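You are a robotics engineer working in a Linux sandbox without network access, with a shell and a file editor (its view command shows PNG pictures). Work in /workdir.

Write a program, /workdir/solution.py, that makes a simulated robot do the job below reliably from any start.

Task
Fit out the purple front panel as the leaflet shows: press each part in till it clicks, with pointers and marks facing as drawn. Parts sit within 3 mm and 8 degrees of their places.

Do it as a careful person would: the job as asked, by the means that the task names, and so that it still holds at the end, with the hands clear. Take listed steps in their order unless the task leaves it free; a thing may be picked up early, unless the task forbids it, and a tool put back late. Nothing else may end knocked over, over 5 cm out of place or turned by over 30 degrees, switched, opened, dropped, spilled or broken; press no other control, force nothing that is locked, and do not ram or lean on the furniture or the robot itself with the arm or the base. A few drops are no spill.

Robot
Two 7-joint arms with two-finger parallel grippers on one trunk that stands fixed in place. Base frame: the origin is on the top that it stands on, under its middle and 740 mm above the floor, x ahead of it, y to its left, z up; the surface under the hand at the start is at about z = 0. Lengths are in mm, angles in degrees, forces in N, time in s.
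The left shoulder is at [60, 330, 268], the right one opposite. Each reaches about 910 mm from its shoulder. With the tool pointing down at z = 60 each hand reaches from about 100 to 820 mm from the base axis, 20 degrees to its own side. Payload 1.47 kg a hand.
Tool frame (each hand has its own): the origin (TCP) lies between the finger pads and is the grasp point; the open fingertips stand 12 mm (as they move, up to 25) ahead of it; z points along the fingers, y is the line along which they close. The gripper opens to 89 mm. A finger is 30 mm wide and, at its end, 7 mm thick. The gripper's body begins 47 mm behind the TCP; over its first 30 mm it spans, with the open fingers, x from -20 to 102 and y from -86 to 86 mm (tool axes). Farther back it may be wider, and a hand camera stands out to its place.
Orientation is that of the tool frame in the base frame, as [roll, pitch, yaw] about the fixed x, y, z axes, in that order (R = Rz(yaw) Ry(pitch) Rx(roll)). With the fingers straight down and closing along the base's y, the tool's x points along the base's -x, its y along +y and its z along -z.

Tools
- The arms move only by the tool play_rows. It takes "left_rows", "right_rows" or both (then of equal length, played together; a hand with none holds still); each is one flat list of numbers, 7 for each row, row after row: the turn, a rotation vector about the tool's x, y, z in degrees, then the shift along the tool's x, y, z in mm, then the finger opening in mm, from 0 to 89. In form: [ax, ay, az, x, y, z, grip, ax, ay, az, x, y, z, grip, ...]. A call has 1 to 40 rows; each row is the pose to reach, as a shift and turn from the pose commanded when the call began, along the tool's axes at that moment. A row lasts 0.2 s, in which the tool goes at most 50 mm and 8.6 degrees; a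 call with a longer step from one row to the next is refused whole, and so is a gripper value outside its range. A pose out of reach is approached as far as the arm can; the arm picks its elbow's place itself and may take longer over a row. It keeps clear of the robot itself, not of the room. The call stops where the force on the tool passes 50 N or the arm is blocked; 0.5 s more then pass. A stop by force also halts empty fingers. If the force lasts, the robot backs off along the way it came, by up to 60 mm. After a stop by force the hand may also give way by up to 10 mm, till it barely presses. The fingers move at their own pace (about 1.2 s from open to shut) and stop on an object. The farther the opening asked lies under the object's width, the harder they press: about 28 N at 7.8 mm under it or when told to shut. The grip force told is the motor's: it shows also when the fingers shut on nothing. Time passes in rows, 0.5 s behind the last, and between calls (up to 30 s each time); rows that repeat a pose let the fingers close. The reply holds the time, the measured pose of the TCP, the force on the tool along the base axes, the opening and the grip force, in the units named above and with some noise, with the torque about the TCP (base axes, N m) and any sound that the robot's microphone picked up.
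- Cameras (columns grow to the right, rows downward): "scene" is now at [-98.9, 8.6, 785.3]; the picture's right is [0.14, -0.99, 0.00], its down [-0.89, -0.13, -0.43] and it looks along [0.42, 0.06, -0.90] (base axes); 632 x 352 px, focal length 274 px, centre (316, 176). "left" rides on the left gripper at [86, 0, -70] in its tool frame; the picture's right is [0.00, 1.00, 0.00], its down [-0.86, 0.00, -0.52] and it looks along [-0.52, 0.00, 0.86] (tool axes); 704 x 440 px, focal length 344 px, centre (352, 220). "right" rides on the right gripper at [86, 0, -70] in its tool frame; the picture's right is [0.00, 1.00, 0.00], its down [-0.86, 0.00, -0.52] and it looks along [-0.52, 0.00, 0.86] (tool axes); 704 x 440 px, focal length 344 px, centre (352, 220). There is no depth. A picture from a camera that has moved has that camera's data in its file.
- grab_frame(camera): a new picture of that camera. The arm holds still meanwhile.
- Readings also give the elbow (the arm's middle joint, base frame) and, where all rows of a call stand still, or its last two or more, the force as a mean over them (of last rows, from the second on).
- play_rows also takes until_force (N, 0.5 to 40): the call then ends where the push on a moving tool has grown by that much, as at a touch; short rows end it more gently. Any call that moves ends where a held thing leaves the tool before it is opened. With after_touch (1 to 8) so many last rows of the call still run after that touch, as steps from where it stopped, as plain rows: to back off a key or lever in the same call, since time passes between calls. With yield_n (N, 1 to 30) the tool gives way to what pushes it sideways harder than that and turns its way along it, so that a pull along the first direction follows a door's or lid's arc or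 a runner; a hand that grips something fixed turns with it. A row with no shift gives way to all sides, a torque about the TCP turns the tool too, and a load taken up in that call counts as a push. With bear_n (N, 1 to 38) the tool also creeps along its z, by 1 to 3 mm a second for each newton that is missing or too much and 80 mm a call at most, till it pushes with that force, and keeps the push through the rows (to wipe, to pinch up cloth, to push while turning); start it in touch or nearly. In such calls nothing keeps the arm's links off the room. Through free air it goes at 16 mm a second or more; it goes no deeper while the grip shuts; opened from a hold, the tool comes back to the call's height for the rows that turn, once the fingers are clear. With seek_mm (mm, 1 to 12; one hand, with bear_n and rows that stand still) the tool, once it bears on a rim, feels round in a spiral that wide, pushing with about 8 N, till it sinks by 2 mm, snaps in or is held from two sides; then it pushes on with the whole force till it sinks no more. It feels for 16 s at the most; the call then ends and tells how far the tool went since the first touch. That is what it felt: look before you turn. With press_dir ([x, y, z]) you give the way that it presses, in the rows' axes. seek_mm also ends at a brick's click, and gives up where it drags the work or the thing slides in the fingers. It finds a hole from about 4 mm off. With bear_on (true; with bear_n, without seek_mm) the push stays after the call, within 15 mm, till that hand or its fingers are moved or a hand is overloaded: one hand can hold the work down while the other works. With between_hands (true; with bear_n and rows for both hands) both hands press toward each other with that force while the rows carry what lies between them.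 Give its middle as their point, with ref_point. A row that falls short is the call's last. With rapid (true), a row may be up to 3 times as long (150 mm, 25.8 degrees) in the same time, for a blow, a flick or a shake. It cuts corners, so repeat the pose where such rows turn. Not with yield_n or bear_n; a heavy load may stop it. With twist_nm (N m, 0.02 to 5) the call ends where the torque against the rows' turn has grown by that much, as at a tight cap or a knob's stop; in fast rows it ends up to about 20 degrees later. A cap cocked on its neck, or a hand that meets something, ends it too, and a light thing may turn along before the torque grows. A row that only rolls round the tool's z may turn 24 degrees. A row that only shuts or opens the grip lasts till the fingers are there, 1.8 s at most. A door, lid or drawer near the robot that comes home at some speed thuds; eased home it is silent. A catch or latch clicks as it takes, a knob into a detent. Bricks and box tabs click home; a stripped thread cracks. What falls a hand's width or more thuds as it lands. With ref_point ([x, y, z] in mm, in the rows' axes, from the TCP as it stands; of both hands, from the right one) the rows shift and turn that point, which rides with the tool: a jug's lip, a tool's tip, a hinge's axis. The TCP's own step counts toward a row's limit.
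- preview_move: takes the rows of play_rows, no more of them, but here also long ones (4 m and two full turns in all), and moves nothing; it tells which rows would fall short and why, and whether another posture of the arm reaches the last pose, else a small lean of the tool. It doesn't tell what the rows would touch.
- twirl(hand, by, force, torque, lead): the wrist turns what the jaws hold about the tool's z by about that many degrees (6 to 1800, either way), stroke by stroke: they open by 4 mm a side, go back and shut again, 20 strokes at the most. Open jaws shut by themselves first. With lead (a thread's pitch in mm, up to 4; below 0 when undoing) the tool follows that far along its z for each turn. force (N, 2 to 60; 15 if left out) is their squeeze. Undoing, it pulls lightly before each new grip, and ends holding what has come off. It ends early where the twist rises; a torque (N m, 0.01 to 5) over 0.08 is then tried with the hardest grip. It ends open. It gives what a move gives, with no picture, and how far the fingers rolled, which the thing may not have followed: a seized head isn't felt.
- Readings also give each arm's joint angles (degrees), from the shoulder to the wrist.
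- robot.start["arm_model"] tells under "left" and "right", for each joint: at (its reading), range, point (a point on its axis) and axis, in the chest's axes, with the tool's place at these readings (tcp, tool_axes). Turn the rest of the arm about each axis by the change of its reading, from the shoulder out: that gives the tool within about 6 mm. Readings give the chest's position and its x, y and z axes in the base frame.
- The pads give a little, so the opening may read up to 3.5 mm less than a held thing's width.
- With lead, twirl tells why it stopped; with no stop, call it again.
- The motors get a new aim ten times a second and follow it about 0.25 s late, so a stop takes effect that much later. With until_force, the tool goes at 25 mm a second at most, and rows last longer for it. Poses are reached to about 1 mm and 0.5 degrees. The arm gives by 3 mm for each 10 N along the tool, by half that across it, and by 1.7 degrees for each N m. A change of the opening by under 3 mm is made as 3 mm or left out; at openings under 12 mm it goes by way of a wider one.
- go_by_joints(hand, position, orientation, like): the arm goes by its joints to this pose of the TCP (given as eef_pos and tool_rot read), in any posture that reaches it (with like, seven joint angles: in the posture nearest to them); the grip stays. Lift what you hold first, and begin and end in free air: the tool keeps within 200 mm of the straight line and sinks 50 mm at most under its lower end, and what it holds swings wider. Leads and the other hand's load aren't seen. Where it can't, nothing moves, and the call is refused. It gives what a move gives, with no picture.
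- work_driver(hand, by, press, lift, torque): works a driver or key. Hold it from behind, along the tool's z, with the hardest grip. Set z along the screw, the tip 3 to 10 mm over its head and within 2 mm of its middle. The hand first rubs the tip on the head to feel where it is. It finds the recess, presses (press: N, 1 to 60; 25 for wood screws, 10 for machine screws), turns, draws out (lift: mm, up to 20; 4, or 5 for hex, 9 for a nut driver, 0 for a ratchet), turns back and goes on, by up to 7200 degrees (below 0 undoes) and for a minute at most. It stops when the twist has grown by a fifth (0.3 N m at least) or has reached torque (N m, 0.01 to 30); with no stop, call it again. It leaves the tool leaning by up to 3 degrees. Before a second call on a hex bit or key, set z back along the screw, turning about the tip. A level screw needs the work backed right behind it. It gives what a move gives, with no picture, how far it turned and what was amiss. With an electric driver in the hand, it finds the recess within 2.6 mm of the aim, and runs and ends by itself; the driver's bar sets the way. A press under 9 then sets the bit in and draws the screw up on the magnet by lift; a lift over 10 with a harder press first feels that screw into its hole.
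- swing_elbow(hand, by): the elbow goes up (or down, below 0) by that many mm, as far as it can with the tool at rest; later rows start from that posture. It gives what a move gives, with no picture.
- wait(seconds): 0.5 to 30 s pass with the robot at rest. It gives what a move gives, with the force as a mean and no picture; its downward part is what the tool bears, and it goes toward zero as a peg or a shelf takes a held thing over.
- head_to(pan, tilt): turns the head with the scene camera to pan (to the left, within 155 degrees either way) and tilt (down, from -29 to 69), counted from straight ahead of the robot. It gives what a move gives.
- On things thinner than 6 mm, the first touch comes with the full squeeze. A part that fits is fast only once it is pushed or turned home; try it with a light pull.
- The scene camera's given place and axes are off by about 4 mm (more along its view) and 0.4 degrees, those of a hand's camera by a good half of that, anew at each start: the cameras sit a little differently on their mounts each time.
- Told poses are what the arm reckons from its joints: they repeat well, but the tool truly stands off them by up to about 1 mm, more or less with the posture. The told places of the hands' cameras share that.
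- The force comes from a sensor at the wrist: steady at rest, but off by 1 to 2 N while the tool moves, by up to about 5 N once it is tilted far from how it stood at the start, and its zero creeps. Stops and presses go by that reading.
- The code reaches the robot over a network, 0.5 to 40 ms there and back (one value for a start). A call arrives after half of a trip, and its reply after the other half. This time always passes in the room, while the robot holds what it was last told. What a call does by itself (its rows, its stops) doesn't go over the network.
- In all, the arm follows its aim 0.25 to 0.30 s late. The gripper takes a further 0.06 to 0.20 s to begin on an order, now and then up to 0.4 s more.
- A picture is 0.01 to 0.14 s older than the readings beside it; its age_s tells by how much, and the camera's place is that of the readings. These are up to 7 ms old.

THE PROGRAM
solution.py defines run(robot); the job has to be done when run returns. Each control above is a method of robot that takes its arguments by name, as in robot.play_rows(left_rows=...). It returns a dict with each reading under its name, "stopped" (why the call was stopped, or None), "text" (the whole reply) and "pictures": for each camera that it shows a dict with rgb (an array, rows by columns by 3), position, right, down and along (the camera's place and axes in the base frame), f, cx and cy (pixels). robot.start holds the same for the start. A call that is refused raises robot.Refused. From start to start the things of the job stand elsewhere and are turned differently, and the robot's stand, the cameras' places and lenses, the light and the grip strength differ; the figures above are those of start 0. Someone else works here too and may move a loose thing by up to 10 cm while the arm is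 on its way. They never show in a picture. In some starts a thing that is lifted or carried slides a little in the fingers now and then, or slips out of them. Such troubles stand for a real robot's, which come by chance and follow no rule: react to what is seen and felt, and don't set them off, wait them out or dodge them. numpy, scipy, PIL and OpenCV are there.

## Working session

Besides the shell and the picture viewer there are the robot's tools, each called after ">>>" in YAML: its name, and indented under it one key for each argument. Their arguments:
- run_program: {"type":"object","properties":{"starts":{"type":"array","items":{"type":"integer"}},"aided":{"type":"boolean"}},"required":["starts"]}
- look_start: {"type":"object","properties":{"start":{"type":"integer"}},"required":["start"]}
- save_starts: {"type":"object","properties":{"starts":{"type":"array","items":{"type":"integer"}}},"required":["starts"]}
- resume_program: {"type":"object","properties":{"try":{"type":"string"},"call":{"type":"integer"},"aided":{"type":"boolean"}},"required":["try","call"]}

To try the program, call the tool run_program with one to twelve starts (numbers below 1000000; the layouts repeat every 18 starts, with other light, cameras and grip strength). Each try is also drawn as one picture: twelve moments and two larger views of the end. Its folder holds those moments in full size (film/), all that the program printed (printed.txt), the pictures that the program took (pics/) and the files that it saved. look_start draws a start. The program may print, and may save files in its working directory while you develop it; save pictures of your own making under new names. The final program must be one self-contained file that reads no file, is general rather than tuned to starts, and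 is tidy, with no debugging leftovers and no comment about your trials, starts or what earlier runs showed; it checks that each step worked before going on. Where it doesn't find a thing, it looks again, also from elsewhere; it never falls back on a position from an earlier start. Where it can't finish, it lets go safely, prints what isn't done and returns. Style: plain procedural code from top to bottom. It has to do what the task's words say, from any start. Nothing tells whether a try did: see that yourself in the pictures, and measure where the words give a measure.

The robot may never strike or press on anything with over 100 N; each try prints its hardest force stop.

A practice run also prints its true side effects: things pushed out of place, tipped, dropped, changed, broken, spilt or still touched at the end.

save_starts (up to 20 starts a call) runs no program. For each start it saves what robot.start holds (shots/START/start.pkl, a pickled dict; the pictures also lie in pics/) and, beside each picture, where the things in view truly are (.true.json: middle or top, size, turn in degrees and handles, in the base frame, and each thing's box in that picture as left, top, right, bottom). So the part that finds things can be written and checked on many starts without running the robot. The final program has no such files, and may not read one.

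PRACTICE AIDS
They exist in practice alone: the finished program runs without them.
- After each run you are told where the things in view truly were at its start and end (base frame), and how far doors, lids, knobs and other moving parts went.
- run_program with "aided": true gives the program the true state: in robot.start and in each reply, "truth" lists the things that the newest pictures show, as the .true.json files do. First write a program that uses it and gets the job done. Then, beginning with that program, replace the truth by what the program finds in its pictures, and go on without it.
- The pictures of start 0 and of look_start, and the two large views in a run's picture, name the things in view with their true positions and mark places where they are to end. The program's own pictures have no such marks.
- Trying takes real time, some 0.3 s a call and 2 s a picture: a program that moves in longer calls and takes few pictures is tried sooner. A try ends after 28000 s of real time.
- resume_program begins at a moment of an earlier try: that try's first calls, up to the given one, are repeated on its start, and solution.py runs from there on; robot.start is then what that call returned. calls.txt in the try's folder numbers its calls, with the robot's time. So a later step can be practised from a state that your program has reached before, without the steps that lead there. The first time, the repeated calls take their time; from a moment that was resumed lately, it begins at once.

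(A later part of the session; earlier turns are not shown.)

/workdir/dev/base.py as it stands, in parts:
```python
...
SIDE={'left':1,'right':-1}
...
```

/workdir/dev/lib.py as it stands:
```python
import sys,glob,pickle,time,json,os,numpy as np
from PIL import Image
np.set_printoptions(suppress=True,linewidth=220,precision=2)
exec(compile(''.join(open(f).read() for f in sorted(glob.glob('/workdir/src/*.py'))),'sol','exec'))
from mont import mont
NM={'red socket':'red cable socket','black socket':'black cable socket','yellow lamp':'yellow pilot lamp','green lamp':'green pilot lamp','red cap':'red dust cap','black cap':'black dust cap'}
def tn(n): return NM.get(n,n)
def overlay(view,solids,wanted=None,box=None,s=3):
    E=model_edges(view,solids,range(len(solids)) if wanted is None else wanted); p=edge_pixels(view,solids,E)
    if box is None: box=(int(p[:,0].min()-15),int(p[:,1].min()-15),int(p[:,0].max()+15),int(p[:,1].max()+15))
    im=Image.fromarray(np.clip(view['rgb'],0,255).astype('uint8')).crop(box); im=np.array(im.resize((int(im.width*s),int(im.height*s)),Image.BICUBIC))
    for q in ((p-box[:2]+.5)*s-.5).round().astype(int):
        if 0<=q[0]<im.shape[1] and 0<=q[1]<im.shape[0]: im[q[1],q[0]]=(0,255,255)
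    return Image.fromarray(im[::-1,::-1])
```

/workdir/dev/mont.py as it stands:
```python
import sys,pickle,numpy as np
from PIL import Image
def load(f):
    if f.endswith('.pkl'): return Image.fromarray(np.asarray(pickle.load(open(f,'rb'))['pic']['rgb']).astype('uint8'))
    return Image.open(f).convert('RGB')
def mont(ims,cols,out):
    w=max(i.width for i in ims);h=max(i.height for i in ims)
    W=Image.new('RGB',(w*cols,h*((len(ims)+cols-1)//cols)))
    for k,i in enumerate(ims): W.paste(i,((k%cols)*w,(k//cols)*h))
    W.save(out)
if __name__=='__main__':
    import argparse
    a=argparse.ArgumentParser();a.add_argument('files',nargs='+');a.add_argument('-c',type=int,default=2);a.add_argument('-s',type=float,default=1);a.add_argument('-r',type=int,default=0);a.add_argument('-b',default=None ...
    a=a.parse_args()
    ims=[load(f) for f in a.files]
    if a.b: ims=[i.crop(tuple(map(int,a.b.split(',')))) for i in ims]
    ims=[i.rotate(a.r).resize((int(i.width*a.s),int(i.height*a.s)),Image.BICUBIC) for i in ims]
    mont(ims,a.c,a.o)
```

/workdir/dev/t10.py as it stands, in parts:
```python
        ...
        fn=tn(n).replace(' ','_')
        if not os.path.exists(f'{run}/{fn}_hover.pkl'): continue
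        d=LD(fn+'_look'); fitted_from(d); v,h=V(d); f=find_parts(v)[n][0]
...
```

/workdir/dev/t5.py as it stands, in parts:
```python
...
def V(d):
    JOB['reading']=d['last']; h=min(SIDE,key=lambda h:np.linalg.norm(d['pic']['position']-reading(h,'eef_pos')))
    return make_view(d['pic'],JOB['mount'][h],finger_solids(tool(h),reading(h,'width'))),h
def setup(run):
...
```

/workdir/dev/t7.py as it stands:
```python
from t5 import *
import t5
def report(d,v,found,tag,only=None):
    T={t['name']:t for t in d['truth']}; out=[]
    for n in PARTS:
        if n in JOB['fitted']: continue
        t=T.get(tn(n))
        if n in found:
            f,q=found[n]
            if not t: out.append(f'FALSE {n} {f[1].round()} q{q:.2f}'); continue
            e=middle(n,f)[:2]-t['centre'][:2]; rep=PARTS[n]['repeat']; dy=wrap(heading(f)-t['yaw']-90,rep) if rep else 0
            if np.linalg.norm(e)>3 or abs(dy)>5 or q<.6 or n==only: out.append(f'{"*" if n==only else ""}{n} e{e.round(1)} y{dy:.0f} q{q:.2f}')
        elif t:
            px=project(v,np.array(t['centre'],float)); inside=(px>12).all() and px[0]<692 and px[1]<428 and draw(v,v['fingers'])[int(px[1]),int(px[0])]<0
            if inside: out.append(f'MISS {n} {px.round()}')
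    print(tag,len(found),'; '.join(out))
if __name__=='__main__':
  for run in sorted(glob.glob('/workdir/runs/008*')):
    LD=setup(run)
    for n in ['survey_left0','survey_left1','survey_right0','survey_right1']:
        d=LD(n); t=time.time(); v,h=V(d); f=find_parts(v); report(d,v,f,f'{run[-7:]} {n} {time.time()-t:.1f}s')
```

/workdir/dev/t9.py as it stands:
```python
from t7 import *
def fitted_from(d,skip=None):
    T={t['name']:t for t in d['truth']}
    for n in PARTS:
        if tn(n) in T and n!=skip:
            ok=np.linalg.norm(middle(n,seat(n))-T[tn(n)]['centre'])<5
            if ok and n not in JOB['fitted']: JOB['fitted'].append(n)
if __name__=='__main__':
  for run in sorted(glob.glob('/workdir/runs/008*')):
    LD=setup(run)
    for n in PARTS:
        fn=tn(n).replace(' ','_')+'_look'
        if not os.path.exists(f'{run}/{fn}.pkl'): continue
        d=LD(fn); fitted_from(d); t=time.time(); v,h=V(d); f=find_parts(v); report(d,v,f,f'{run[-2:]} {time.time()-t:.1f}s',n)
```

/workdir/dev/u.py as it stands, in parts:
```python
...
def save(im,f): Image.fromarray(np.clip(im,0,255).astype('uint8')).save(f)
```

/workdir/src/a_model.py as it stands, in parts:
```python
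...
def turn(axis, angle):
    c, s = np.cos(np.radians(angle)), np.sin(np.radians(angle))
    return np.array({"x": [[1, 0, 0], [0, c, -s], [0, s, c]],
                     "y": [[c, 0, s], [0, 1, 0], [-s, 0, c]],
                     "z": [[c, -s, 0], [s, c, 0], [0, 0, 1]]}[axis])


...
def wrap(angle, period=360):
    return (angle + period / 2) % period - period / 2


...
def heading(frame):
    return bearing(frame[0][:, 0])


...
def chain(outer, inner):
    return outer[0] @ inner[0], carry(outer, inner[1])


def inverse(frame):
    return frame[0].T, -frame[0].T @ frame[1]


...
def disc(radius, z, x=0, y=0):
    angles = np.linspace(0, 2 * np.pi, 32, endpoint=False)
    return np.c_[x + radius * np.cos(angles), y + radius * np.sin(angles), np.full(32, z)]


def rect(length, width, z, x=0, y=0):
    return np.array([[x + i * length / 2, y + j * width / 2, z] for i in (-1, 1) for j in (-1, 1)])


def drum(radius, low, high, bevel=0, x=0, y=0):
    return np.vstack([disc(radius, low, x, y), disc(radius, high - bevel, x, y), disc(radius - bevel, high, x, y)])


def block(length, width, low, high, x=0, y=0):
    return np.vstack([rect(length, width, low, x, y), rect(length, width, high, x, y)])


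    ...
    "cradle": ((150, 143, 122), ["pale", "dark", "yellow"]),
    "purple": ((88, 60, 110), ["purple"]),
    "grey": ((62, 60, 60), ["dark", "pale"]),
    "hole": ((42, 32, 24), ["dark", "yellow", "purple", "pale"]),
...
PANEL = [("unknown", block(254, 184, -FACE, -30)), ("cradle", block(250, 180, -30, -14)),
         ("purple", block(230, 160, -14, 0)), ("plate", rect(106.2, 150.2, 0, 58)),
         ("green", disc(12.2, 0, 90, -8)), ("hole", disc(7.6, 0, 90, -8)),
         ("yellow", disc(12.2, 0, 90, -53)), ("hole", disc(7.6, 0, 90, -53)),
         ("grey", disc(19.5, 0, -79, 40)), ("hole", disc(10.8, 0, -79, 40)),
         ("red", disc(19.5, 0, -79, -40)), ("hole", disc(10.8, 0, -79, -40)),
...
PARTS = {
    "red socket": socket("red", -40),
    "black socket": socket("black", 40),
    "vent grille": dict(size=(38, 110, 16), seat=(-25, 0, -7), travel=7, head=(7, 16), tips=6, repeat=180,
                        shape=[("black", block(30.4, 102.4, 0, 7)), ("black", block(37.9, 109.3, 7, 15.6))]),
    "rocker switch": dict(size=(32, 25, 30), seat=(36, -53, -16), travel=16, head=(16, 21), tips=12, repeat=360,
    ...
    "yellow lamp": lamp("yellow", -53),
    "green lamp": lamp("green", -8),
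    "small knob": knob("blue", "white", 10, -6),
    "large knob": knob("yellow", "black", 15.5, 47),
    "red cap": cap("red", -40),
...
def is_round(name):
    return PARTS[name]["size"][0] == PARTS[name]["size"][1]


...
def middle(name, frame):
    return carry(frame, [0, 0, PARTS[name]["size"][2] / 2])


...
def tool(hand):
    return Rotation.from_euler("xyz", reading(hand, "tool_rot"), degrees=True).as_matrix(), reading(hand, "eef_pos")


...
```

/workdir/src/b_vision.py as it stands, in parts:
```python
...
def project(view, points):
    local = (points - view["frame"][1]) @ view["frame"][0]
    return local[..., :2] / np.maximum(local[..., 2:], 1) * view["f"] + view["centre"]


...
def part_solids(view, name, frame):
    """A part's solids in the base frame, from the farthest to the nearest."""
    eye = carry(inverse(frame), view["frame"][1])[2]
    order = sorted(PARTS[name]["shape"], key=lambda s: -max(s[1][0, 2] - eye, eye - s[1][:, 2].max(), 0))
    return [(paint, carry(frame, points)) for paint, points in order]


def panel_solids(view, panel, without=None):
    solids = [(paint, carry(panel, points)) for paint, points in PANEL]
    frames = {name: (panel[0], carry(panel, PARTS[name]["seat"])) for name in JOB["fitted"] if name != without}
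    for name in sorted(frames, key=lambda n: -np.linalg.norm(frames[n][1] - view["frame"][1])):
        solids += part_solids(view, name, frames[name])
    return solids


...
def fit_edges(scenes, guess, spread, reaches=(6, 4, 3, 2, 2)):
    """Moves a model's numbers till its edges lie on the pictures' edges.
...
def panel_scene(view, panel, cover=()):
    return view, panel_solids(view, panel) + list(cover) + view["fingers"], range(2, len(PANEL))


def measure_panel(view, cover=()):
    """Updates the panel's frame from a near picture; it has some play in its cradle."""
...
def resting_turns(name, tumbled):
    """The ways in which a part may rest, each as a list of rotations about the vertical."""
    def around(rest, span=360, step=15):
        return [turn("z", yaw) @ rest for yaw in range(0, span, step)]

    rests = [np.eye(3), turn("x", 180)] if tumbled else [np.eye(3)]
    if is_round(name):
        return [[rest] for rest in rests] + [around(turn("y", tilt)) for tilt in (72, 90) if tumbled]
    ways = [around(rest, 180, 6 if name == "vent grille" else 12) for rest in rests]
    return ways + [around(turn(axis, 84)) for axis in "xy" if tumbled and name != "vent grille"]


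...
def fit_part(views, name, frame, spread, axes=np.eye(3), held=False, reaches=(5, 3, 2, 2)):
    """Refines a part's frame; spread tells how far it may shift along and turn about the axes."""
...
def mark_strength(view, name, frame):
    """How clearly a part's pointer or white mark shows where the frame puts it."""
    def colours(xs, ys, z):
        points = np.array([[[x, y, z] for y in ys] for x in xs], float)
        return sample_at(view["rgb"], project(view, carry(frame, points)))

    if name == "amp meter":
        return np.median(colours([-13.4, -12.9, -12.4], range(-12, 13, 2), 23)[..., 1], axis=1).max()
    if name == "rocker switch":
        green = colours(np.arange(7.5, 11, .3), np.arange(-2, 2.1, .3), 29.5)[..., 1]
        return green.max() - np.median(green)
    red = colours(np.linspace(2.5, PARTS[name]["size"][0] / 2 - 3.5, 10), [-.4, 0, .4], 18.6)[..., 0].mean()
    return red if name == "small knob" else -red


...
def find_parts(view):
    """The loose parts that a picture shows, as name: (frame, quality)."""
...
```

View /workdir/pics/m.png

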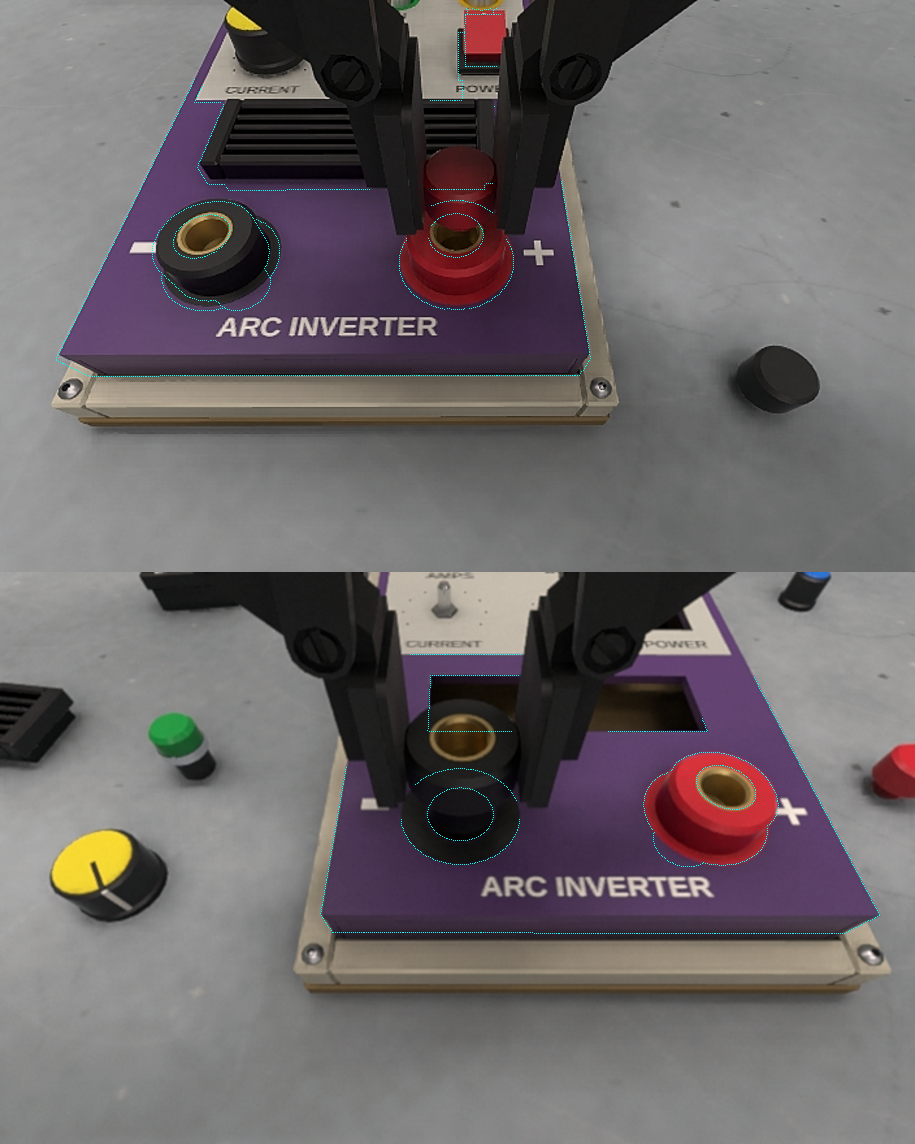

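```bash
cd /workdir; python3 - <<'E'
p='src/a_model.py'; s=open(p).read()
s=s.replace('''("purple", block(230, 160, -14, 0)), ("plate", rect(106.2, 150.2, 0, 58)),''','''("flank", block(230, 160, -16, 0)), ("purple", rect(230, 160, 0)), ("plate", rect(106.2, 150.2, 0, 58)),''')
s=s.replace('''    "purple": ((88, 60, 110), ["purple"]),
''','''    "purple": ((90, 64, 104), ["purple"]),
    "flank": ((75, 55, 85), ["purple", "dark"]),
''')
open(p,'w').write(s)
p='src/b_vision.py'; s=open(p).read()
s=s.replace('range(2, len(PANEL))','range(3, len(PANEL))')
s=s.replace('''        solids += part_solids(view, name, frames[name])
''','''        solids += [(paint, np.maximum(points, (-np.inf, -np.inf, panel[1][2])))
                   for paint, points in part_solids(view, name, frames[name])]
''')
open(p,'w').write(s)
E
cd dev; python3 t5.py | cut -c1-120 | head -18; cat > t12.py <<'E'
from t9 import *
ims=[]
for run in sorted(glob.glob('/workdir/runs/008*')):
    LD=setup(run); out=[]
    for n in PARTS:
        fn=tn(n).replace(' ','_')
        if not os.path.exists(f'{run}/{fn}_hover.pkl'): continue
        d=LD(fn+'_look'); fitted_from(d); v0,h=V(d); f=find_parts(v0)[n][0]
        d=LD(fn+'_shut'); v,h=V(d); held=chain(inverse(tool(h)),f)
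        held[1][1]=0
        if not is_round(n):
            held=(turn('z',-wrap(heading(held),90))@held[0],held[1])
        ex=chain(tool(h),held)
        g,q=fit_part([v],n,ex,[2,1,.05,.05,.05,10 if 'knob' in n else .5],tool(h)[0],held=True,reaches=(7,4,3,2,2)); t={t['name']:t for t in d['truth']}[tn(n)]
        e=middle(n,g)-t['centre']
        out.append('%s %.1f %.1f q%.2f'%(n[:1]+n.split()[1][:3],*(tool(h)[0].T@(middle(n,g)-middle(n,ex)))[:2],q))
        if (run[-2:] in sys.argv[1:] and 'cap' not in n) or ('rocker' in n and run[-2:] in('22','13')) :
            p=project(v,middle(n,g)).astype(int)
            ims.append(overlay(v,v['fingers']+part_solids(v,n,g),None,(p[0]-80,p[1]-70,p[0]+80,p[1]+70),2))
            if 'rocker' in n and run[-2:]=='22':
                p=project(v0,middle(n,f)).astype(int); ims.append(overlay(v0,part_solids(v0,n,f),None,(p[0]-40,p[1]-35,p[0]+40,p[1]+35),4))
    print(run[-2:],' | '.join(out))
W,H=ims[0].size; M=Image.new('RGB',(W*4,H*((len(ims)+3)//4)))
for i,im in enumerate(ims): M.paste(im,(i%4*W,i//4*H))
M.save('/workdir/pics/m.png')
E
python3 t12.py 10
```

```text
/workdir/runs/008_start10 True [338.   4.  38.] 0.0 True [535.   4.   0.] 0.0 [629.0, 5.0, 133.0] -90.0 2.3
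   left [ 0.2  -0.29  0.36  0.34 -0.17 -0.31] [344.43   4.73  38.  ] -0.11 0.95 [535.83   6.14   0.  ] 0.5
   right [-1.9  -0.05 -0.88  0.29 -0.06  0.01] [346.06   5.63  38.  ] -0.21 0.95 [539.02   2.5    0.  ] -0.4
/workdir/runs/008_start13 True [340.   2.  38.] 0.0 True [525.  26.   0.] -2.0 [614.0, 23.0, 133.0] -92.0 2.3
   left [ 1.94 -1.89 -2.36 -0.08 -0.21  0.23] [345.09   5.46  38.  ] -0.27 0.96 [521.29  26.13   0.  ] -1.5
   right [ 0.81 -1.9  -2.36 -0.    0.05  0.06] [343.79   5.8   38.  ] 0.16 0.96 [520.61  27.39   0.  ] -2.4
/workdir/runs/008_start16 True [344.   6.  38.] 0.0 True [545.   6.   0.] 0.0 [629.0, 5.0, 133.0] -90.0 2.0
   left [-1.42 -0.67 -0.97  0.07  0.12 -0.1 ] [344.08   5.26  38.  ] 0.1 0.95 [536.11   7.54   0.  ] 0.6
   right [-0.9   0.08  2.16 -0.01  0.2  -0.22] [345.55   4.68  38.  ] 0.1 0.95 [537.28   2.59   0.  ] -0.4
/workdir/runs/008_start19 True [338.  14.  38.] 0.0 True [535.  14.   0.] 0.0 [629.0, 5.0, 133.0] -90.0 2.4
   left [-1.04  4.24  1.84  0.09  0.06  0.11] [346.08   4.95  38.  ] 0.13 0.96 [537.65   7.3    0.  ] 0.7
   right [-0.76 -1.55 -2.84 -0.12 -0.1   0.17] [344.52   7.16  38.  ] 0.07 0.96 [537.07   4.34   0.  ] -0.3
/workdir/runs/008_start22 True [346. 102.  38.] 0.0 True [545. 134.   0.] 2.0 [627.0, 142.0, 133.0] -89.0 2.2
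   left [0.17 2.43 1.51 0.1  0.09 0.04] [345.23 105.65  38.  ] 0.05 0.95 [534.83 138.74   0.  ] 1.4
   right [ 0.77 -2.55  2.09  0.03  0.12 -0.14] [343.49 106.34  38.  ] 0.14 0.96 [534.83 141.01   0.  ] 0.8
/workdir/runs/008_start4 True [342. 104.  38.] 0.0 True [540. 136.   0.] 2.0 [627.0, 142.0, 133.0] -89.0 2.3
   left [ 0.85 -0.52 -0.89 -0.16 -0.26  0.15] [345.23 104.2   38.  ] 0.15 0.95 [535.89 138.08   0.  ] 1.4
   right [ 0.84  1.66 -5.29 -0.05  0.01 -0.17] [345.48 105.18  38.  ] -0.03 0.96 [535.84 138.45   0.  ] 0.5
10 rsoc 0.1 -0.8 q0.84 | bsoc -0.6 -0.4 q0.86 | vgri 1.2 -0.8 q0.75 | rswi 0.5 0.1 q0.56 | amet -0.7 -1.0 q0.70 | ylam 0.4 0.2 q0.66 | glam 0.4 -0.9 q0.83 | skno 0.6 -1.1 q0.65 | lkno 0.1 0.4 q0.72 | rcap 0.4 0.1 q0.80
13 rsoc -0.7 0.5 q0.88 | bsoc -0.3 0.8 q0.82 | vgri 0.6 -0.3 q0.82 | rswi 0.5 -0.6 q0.53 | amet -0.1 0.7 q0.70 | ylam 0.2 1.6 q0.69 | glam -0.5 0.6 q0.79 | skno -1.1 0.1 q0.80 | lkno 0.9 -0.1 q0.80 | rcap -0.4 0.4 q0.87 | bcap -1.0 0.4 q0.93
16 vgri 1.1 -0.6 q0.82 | rswi 0.7 -0.2 q0.52 | amet 0.7 -0.5 q0.68 | ylam -0.5 -0.8 q0.44 | glam 0.1 -0.5 q0.67 | skno 0.2 -0.6 q0.55 | lkno -0.0 -0.4 q0.83 | rcap -0.2 -0.8 q0.62 | bcap 0.1 0.2 q0.73
19 rsoc 0.1 1.2 q0.90 | bsoc 0.2 -0.2 q0.80 | vgri 1.0 -0.9 q0.73 | rswi 0.6 -0.0 q0.50 | skno -0.1 -0.6 q0.70 | lkno 0.2 -0.5 q0.73 | rcap -0.3 1.2 q0.86 | bcap -0.1 -0.9 q0.82
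22 rsoc -0.2 0.4 q0.87 | bsoc -0.6 -0.5 q0.89 | vgri 0.8 0.5 q0.91 | rswi 0.8 -0.3 q0.64 | amet -0.6 -0.3 q0.80 | ylam -0.1 0.2 q0.52 | glam -0.2 0.1 q0.75 | skno 0.1 -0.2 q0.70 | lkno 0.5 0.1 q0.82 | rcap 0.2 0.2 q0.61
t4 rsoc -0.2 1.0 q0.88 | bsoc -0.4 -0.6 q0.83 | vgri 1.2 0.3 q0.63 | rswi 0.3 1.5 q0.62 | amet 0.1 -0.4 q0.60 | ylam 1.0 -0.5 q0.30 | glam -0.4 -0.7 q0.60 | skno -0.6 1.0 q0.66 | lkno -0.4 -1.3 q0.76 | rcap -0.3 1.0 q0.63
```

View /workdir/pics/m.png

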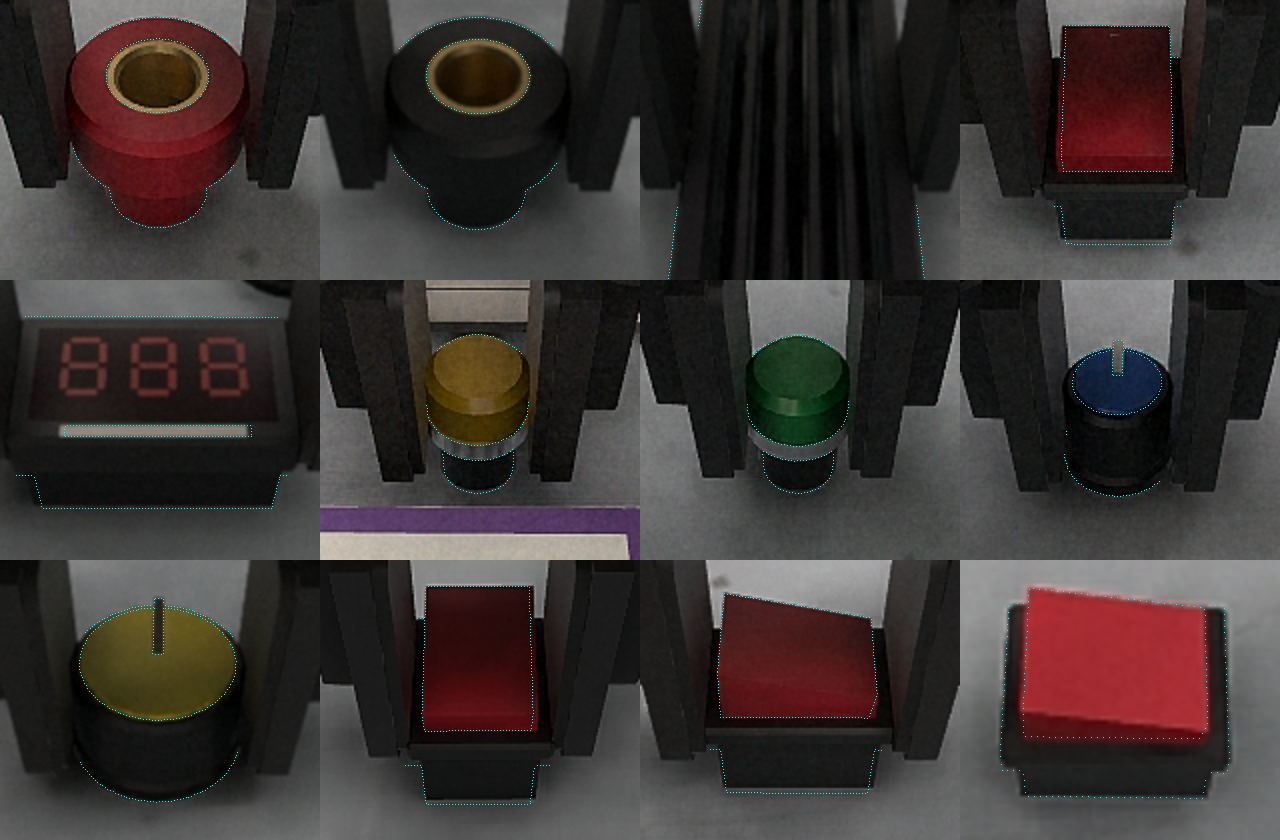

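```bash
cd /workdir/dev; cat > t13.py <<'E'
from t9 import *
SH={
'rocker switch':([26.6,20,15.6,31.6,24.6,19.8,24.4,18,.5,30,12.2,25,-12.6],lambda a:[("black", block(a[0],a[1],0,a[2])),("black", block(a[3],a[4],a[2],a[5])),("red", np.vstack([rect(a[6],a[7],a[5],a[8]), rect(0,a[7],a[9],a[10]),rect(0,a[7],a[11],a[12])]))]),
'amp meter':([24.6,43.8,14,29.9,48.7,22.3,2.3,30.2,23.1,-12.9],lambda a:[("black", block(a[0],a[1],0,a[2])),("black", block(a[3],a[4],a[2],a[5])),("glass", rect(22,42,a[5]+.1)),("white", rect(a[6],a[7],max(a[8],a[5]+.2),a[9]))]),
'vent grille':([30.4,102.4,7,37.9,109.3,15.6],lambda a:[("black", block(a[0],a[1],0,a[2])),("black", block(a[3],a[4],a[2],a[5]))]),
'green lamp':([7,13.5,9.6,17,9.1,25,6.8,27.5],lambda a:[("black", drum(a[0],0,a[1])),("steel", drum(a[2],a[1],a[3])),('green', np.vstack([drum(a[4],a[3],a[5]), disc(a[6],a[7])]))]),
'red cap':([4.9,8,10.4,20,1.5],lambda a:[('red', drum(a[0],0,a[1])),('red', drum(a[2],a[1],a[3],a[4]))]),
'red socket':([10,17.5,15.9,31,1.7,8.6,.1],lambda a:[('red', drum(a[0],0,a[1])),('red', drum(a[2],a[1],a[3],a[4])),("brass", disc(a[5],a[3]+abs(a[6])))]),
'large knob':([15.7,3,14.9,18.2,1,13,18.4,14,1.7,18.7,8.05],lambda a:[("black", drum(a[0],0,a[1])),("black", drum(a[2],a[1],a[3],a[4])),('yellow', disc(a[5],max(a[6],a[3]+.01))),('black', rect(a[7],a[8],max(a[9],a[6]+.02,a[3]+.02),a[10]))]),
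'small knob':([10.2,3,9.4,18.2,1,7.5,18.4,8.5,1.7,18.7,5.3],lambda a:[("black", drum(a[0],0,a[1])),("black", drum(a[2],a[1],a[3],a[4])),('blue', disc(a[5],max(a[6],a[3]+.01))),('white', rect(a[7],a[8],max(a[9],a[6]+.02,a[3]+.02),a[10]))]),
}
data={n:[] for n in SH}
for run in sorted(glob.glob('/workdir/runs/008*')):
    LD=setup(run)
    for fn in ['survey_left0','survey_left1','survey_right0','survey_right1']:
        v,h=V(LD(fn))
        for n,(f,q) in find_parts(v).items():
            if n in SH and q>.6: data[n].append((v,f,False))
        v.pop('tints')
    for n in PARTS:
        fn=tn(n).replace(' ','_')
        if n not in SH or not os.path.exists(f'{run}/{fn}_hover.pkl'): continue
        d=LD(fn+'_look'); fitted_from(d); v0,h=V(d); f=find_parts(v0)[n][0]; data[n].append((v0,f,False)); v0.pop('tints')
        d=LD(fn+'_shut'); v,h=V(d); held=chain(inverse(tool(h)),f); held[1][1]=0
        g,q=fit_part([v],n,chain(tool(h),held),[2,1,.05,.05,.05,10 if 'knob' in n else .5],tool(h)[0],held=True,reaches=(7,4,3,2,2)); data[n].append((v,g,True))
for n,(a0,fun) in SH.items():
    K=len(a0)
    def scenes(x):
        PARTS[n]['shape']=fun(x[:K]); out=[]
        for i,(v,f,held) in enumerate(data[n]):
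            o=x[K+3*i:K+3*i+3]; s=part_solids(v,n,(turn('z',o[2])@f[0],f[1]+[o[0],o[1],0]))
            out.append((v,v['fingers']+s,4+np.arange(len(s))) if held else (v,s+v['fingers'],range(len(s))))
        return out
    x,q=fit_edges(scenes,list(a0)+[0]*3*len(data[n]),[.4]*K+[1,1,1]*len(data[n]),(3,3,2,2,2,2))
    print(n,len(data[n]),round(q,2),x[:K].round(1).tolist(),'was',a0)
E
python3 t13.py
```

```text
rocker switch 17 0.89 [27.2, 20.7, 15.7, 31.9, 25.0, 18.8, 24.9, 19.3, 0.1, 28.6, 12.7, 23.0, -12.8] was [26.6, 20, 15.6, 31.6, 24.6, 19.8, 24.4, 18, 0.5, 30, 12.2, 25, -12.6]
amp meter 16 0.95 [24.9, 45.5, 14.0, 29.6, 48.9, 21.7, 2.4, 30.5, 22.5, -13.1] was [24.6, 43.8, 14, 29.9, 48.7, 22.3, 2.3, 30.2, 23.1, -12.9]
vent grille 17 0.9 [30.4, 102.4, 6.2, 37.6, 108.6, 15.7] was [30.4, 102.4, 7, 37.9, 109.3, 15.6]
green lamp 17 0.87 [7.0, 12.9, 9.7, 16.6, 9.2, 24.4, 6.6, 27.2] was [7, 13.5, 9.6, 17, 9.1, 25, 6.8, 27.5]
red cap 18 0.9 [4.7, 7.7, 10.3, 20.1, 1.4] was [4.9, 8, 10.4, 20, 1.5]
red socket 16 0.95 [10.3, 16.8, 15.8, 30.9, 1.9, 8.6, 0.5] was [10, 17.5, 15.9, 31, 1.7, 8.6, 0.1]
large knob 19 0.89 [15.8, 3.0, 15.0, 18.2, 1.2, 13.1, 18.3, 13.9, 1.8, 18.9, 8.0] was [15.7, 3, 14.9, 18.2, 1, 13, 18.4, 14, 1.7, 18.7, 8.05]
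small knob 19 0.86 [10.3, 3.1, 9.4, 18.2, 1.0, 7.5, 18.4, 8.4, 1.9, 18.8, 5.4] was [10.2, 3, 9.4, 18.2, 1, 7.5, 18.4, 8.5, 1.7, 18.7, 5.3]
```

```bash
cd /workdir/dev; cat > t14.py <<'E'
from t9 import *
import lib
views=[]
for run in sorted(glob.glob('/workdir/runs/008*')):
    LD=setup(run)
    for h in SIDE:
        for i in (0,1,2):
            v,_=V(LD(f'cal_{h}{i}')); measure_panel(v); views.append((v,JOB['panel']))
a0=[230,160,106.2,150.2,58,12.2,7.6,19.5,10.8,26,45,28,21,32,104,88,45,36,-53,-25,90,-79]
def fun(a): return PANEL[:3]+[("purple", rect(a[0],a[1],0)),("plate", rect(a[2],a[3],0,a[4])),
         ("green", disc(a[5], 0, a[20], -8)), ("hole", disc(a[6], 0, a[20], -8)),
         ("yellow", disc(a[5], 0, a[20], -53)), ("hole", disc(a[6], 0, a[20], -53)),
         ("grey", disc(a[7], 0, a[21], 40)), ("hole", disc(a[8], 0, a[21], 40)),
         ("red", disc(a[7], 0, a[21], -40)), ("hole", disc(a[8], 0, a[21], -40)),
         ("hole", rect(a[9],a[10], 0, a[15],a[16])), ("hole", rect(a[11],a[12], 0, a[17],a[18])), ("hole", rect(a[13],a[14], 0, a[19]))]+PANEL[-2:]
def scenes(x):
    PANEL[:]=fun(x); return [panel_scene(v,p) for v,p in views]
x,q=fit_edges(scenes,a0,[.5]*len(a0),(3,2,2)); print(q,x.round(1).tolist(),a0,sep='\n')
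E
python3 t14.py; grep -h -i "snap" /workdir/runs/008_start10/printed.txt | cut -c1-150 | head -12;  head -30 /workdir/runs/008_start10/printed.txt | cut -c1-170
```

```text
0.9641448924624458
[229.8, 159.9, 106.2, 150.4, 58.0, 12.3, 7.7, 19.6, 11.0, 26.2, 45.1, 28.0, 21.1, 32.2, 104.2, 88.0, 45.0, 36.0, -53.0, -25.0, 90.0, -79.0]
[230, 160, 106.2, 150.2, 58, 12.2, 7.6, 19.5, 10.8, 26, 45, 28, 21, 32, 104, 88, 45, 36, -53, -25, 90, -79]
  seek 16.6 [265.4, -34.4, 62.9] F [-0.2, -1.4, 0.9] w 32.0 28.1 it sank and bears again, or is held from two  {'the right tool went since the first t
  seek 16.6 [266.4, 44.4, 62.9] F [-0.8, 0.7, 0.6] w 32.0 27.7 it sank and bears again, or is held from two  {'the left tool went since the first touc
  seek 6.2 [319.4, 6.1, 64.8] F [-0.7, -0.7, -0.1] w 38.1 27.3 it sank and bears again, or is held from two  {'the left tool went since the first touc
  seek 9.2 [430.7, 49.8, 66.5] F [-0.7, 0.9, 1.6] w 48.8 26.6 it sank and bears again, or is held from two  {'the left tool went since the first touch
  seek 13.8 [433.8, -48.3, 63.2] F [0.5, 0.6, 0.4] w 19.2 28.1 it sank and bears again, or is held from two  {'the right tool went since the first tou
  seek 13.1 [433.9, -2.1, 63.9] F [-0.3, -1.3, 1.3] w 19.2 27.9 it sank and bears again, or is held from two  {'the right tool went since the first to
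  seek 18.6 [381.3, -0.6, 63.4] F [-0.2, -1.6, 0.8] w 20.0 28.1 it sank and bears again, or is held from two  {'the right tool went since the first to
  seek 11.0 [379.7, 52.4, 70.6] F [0.0, 1.4, 1.2] w 30.7 27.8 it sank and bears again, or is held from two  {'the left tool went since the first touch
  seek 9.3 [265.5, -34.8, 77.6] F [-1.4, -1.3, 1.3] w 20.8 28.4 it sank and bears again, or is held from two  {'the right tool went since the first to
   jump 3.6 2.0 [ 3.  0. -3. -0. -1.  0.  1.] [-0.5  0.3  0.2]
   jump 3.9 2.4 [ 2.  0. -2. -0. -0.  0.  1.] [-0.1 -0.1  0.1]
   jump 3.9 2.0 [ 2. -0. -2.  0. -1. -0.  0.] [-0.6 -0.1  0.1]
   jump 3.8 2.0 [-1.  0.  1. -0.  0. -0. -0.] [-0.3  0.7  0.2]
   jump 1.9 1.1 [-3.  0.  3. -0.  0.  0. -0.] [-0.2  0.5 -0.7]
   jump 2.7 1.5 [ 2.  0. -2. -0.  0.  0. -0.] [0.7 0.1 0.4]
   jump 2.3 1.2 [-6.  0.  6.  0.  0. -0.  0.] [-0.5  0.  -0.2]
   jump 1.1 0.6 [-0.  0.  0.  0.  0. -0. -0.] [ 0.1 -0.2  0.4]
   jump 3.5 2.3 [ 3.  0. -2. -0. -1. -0.  1.] [0.1 0.  0.4]
   jump 3.8 2.4 [ 0.  0. -0. -0. -0.  0.  0.] [-0.1  0.   0.2]
   jump 3.9 2.2 [-1. -0.  1.  0.  0. -0. -0.] [ 0.3 -0.2  0. ]
   jump 1.8 1.4 [-3.  0.  3. -0.  0.  0. -0.] [ 0.2 -0.7 -0.8]
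   jump 2.8 1.5 [ 3.  0. -3. -0.  0.  0. -0.] [0.3 0.  0.5]
   jump 2.2 1.3 [-4. -0.  4.  0.  0. -0. -0.] [-0.4  0.   0.1]
   jump 1.1 0.6 [ 2. -0. -2.  0.  0. -0. -1.] [-0.1  0.3  0.5]
   jump 3.7 2.2 [ 2.  0. -2. -0. -1.  0.  0.] [-0.3 -0.2  0. ]
   jump 3.1 1.9 [-2.  0.  2.  0.  1.  0. -1.] [-0.4 -0.1  0.1]
red cable socket right 60 0 zg 42.5 49.1 43
  shut [324.9, -301.1, 42.9] F [0.7, -0.3, 0.8] w 32.0 27.5  
   held [ 0.  -0.5 -0.7] 148.0 0
  touch 5.8 [265.9, -35.0, 73.7] F [-0.1, -0.5, -1.4] w 32.0 27.4 the force on the tool changed by as much as w 
  seek 16.6 [265.4, -34.4, 62.9] F [-0.2, -1.4, 0.9] w 32.0 28.1 it sank and bears again, or is held from two  {'the right tool went since the first touch': [-0.8, 0.0, -
   [265.0, -34.0, 36.0] 148.0 0 [20.0, 51.0]
   jump 3.7 2.6 [ 2.  0. -2. -0. -0.  0.  0.] [-0.7 -0.1 -0.2]
   jump 3.7 3.4 [-2. -0.  2.  0.  0. -0. -0.] [-0.8 -0.6  0.6]
black cable socket left 0 0 zg 42.5 89.4 95
  shut [150.1, 0.6, 42.8] F [-0.3, -0.4, 0.0] w 32.0 27.8  
   held [-0.4  0.5 -0.3] -147.0 0
  touch 5.4 [266.3, 44.8, 74.1] F [-0.4, -0.2, -1.5] w 32.0 28.1 the force on the tool changed by as much as w 
  seek 16.6 [266.4, 44.4, 62.9] F [-0.8, 0.7, 0.6] w 32.0 27.7 it sank and bears again, or is held from two  {'the left tool went since the first touch': [-0.1, -0.1, -9.
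```

```bash
cd /workdir; grep -v jump runs/008_start13/printed.txt | sed -e 's/the force on the tool changed by as much as w/T/; s/it sank and bears again, or is held from two/SANK/; s/the [a-z]* tool went since the first touch//' | cut -c1-150; grep -h '!!' runs/008*/printed.txt | cut -c1-220
```

```text
red cable socket right 0 0 zg 42.5 49.2 47
  shut [291.9, -191.9, 42.7] F [0.1, 0.3, 0.5] w 31.9 28.2  
   held [ 0.1 -0.8  0. ] 178.0 0
  touch 4.8 [265.5, -34.3, 74.7] F [0.0, -0.3, -0.8] w 31.9 27.9 T 
  seek 16.8 [265.8, -34.4, 62.7] F [-0.6, -0.4, 0.7] w 31.9 28.2 SANK  {'': [0.0, -0.3, -9.4], 'heard': 'snap'}
   [266.0, -35.0, 36.0] 178.0 0 [20.0, 51.0]
black cable socket left 0 0 zg 42.5 76.1 78
  shut [399.8, 179.0, 43.0] F [0.5, 0.1, 0.7] w 31.6 27.9  
   held [-0.4 -0.2 -1.1] -159.0 0
  touch 4.7 [265.7, 45.1, 74.8] F [0.3, 0.0, -1.6] w 31.6 27.6 T 
  seek 16.5 [266.5, 44.4, 63.0] F [-0.1, 0.6, 0.9] w 31.6 28.5 SANK  {'': [0.3, -0.2, -9.1], 'heard': 'snap'}
   [266.0, 45.0, 36.0] -159.0 0 [20.0, 51.0]
vent grille left 82 90 zg 34.0 96.0 105
  shut [346.5, 290.7, 34.7] F [0.4, 0.2, 0.4] w 38.1 27.9  
   held [ 0.5  0.3 -0.6] -90.0 0
  touch 4.2 [320.3, 4.2, 66.8] F [0.3, 0.2, 1.2] w 38.1 28.1 T 
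  seek 5.5 [319.3, 5.3, 65.5] F [0.6, 0.0, 1.1] w 38.1 27.7 SANK  {'': [-1.0, 1.1, -1.2], 'heard': 'snap'}
   [320.0, 5.0, 39.0] -90.0 0 [31.0, 47.0]
rocker switch right -51 0 zg 39.9 128.6 142
  shut [172.7, -177.3, 39.9] F [0.3, 0.2, -0.1] w 24.9 28.2  
   held [-1.1 -0.1  0.6] -90.0 1
  touch 13.6 [381.5, -47.7, 63.3] F [0.1, -0.1, 0.7] w 24.9 28.3 T 
  seek 13.8 [380.6, -48.9, 63.1] F [8.6, 12.5, 3.4] w 24.9 28.5  {'': [-1.2, -1.3, 0.1]}
  loose [380.0, -49.0, 38.0] -90.0 0 [23.0, 53.0]
  top [377.1, -53.4, 76.8] F [0.2, 0.1, 1.2] w 0.0 22.4 T 
  bear [377.8, -52.5, 75.4] F [-4.1, -10.3, 31.1] w 0.0 22.0  
   [381.0, -48.0, 38.0] -89.0 0 [23.0, 53.0]
amp meter left 8 0 zg 38.7 178.6 211
  shut [461.8, 203.8, 39.1] F [0.4, 0.3, 0.1] w 48.7 27.6  
   held [-1.  -0.6 -0.5] -90.0 1
  touch 11.1 [433.7, 50.0, 64.6] F [0.3, 0.1, 0.7] w 48.7 27.1 T 
  seek 12.7 [432.5, 50.2, 63.0] F [0.1, 0.0, -0.1] w 48.7 27.3 SANK  {'': [-1.4, 0.7, -1.3], 'heard': 'snap'}
   [433.0, 50.0, 36.0] -90.0 0 [24.0, 47.0]
yellow pilot lamp right 60 0 zg 40.0 209.1 255
  shut [420.5, -332.8, 39.8] F [0.1, 0.3, -0.1] w 19.3 28.2  
   held [ 0.3 -0.7  0.4] 107.0 0
  touch 12.1 [434.9, -48.4, 64.9] F [0.5, 0.4, 0.9] w 19.3 28.2 T 
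  seek 13.4 [434.6, -47.8, 63.6] F [0.0, -0.6, 1.0] w 19.3 27.7 SANK  {'': [-0.7, 0.5, -1.2], 'heard': 'snap'}
   [435.0, -48.0, 38.0] 108.0 0 [24.0, 52.0]
green pilot lamp left 0 0 zg 40.0 249.8 305
  shut [318.4, 165.6, 40.2] F [0.7, 0.0, -0.2] w 19.3 28.4  
   held [0.6 0.4 0.4] 68.0 0
  touch 11.7 [434.7, -3.0, 65.3] F [-0.1, 0.5, 0.7] w 19.3 27.4 T 
  seek 13.2 [432.7, -2.5, 63.8] F [0.3, 0.8, 0.6] w 19.3 28.3 SANK  {'': [-2.1, 0.4, -1.3], 'heard': 'snap'}
   [435.0, -3.0, 38.0] 68.0 0 [24.0, 52.0]
small knob right -9 30 zg 31.0 281.5 342
  shut [458.2, -163.4, 31.0] F [0.3, 0.0, 0.1] w 19.9 28.2  
   held [ 0.2 -0.2 -0. ] -90.0 1
  touch 9.9 [381.4, -0.6, 72.1] F [0.3, 0.2, 0.8] w 19.9 28.0 T 
  seek 11.7 [380.4, -0.8, 70.3] F [0.0, -1.1, 1.6] w 19.9 27.7 SANK  {'': [-1.3, -0.6, -1.5], 'heard': 'snap'}
   [381.0, -1.0, 50.0] -90.0 0 [40.0, 59.0]
large knob left 216 0 zg 30.6 312.8 390
  shut [260.5, 177.1, 31.5] F [0.5, 0.3, -0.2] w 30.8 27.3  
   held [ 1.2 -0.2 -1.1] -90.0 0
  touch 9.2 [381.1, 51.8, 72.4] F [0.2, 0.4, 0.5] w 30.8 28.0 T 
  seek 10.8 [378.8, 52.4, 70.8] F [1.0, 0.5, 0.5] w 30.8 28.0 SANK  {'': [-1.9, 0.7, -1.3], 'heard': 'snap'}
   [381.0, 52.0, 50.0] -90.0 0 [40.0, 59.0]
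red dust cap right 0 0 zg 34.9 348.1 444
  shut [308.3, -144.3, 34.7] F [0.3, 0.1, 0.1] w 20.4 27.8  
   held [-0.7 -0.2  0.1] 170.0 0
  touch 8.0 [266.5, -34.5, 78.9] F [0.4, 0.2, 0.7] w 20.4 27.6 T 
  seek 9.2 [266.6, -34.7, 77.7] F [0.3, -0.5, -0.2] w 20.4 28.1 SANK  {'': [-0.4, -0.5, -1.0], 'heard': 'snap'}
   [266.0, -35.0, 53.0] 170.0 0 [43.0, 63.0]
black dust cap right 0 0 zg 34.9 368.5 473
  shut [230.1, -145.8, 34.5] F [0.4, 0.2, 0.1] w 20.7 27.9  
   held [ 0.6 -0.5  0.9] -75.0 0
  touch 8.2 [265.8, 45.1, 78.7] F [0.2, 0.1, 0.8] w 20.7 27.8 T 
  seek 9.5 [265.7, 45.2, 77.4] F [-0.4, -0.9, 1.9] w 20.7 27.9 SANK  {'': [-0.3, -0.6, -0.9], 'heard': 'snap'}
   [266.0, 45.0, 53.0] -75.0 0 [43.0, 63.0]





























































































































































































































































































































































































































































































































































































































































































































































































































































































































































































































































































































































































































































































































































































































































































































































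  !! 198.5 None stopped in row 16 (left hand): the held thing left the tool; the commanded pose is now the measured one [357.8, 198.9, 105.2] [125.8, -704.3, 279.8]
```

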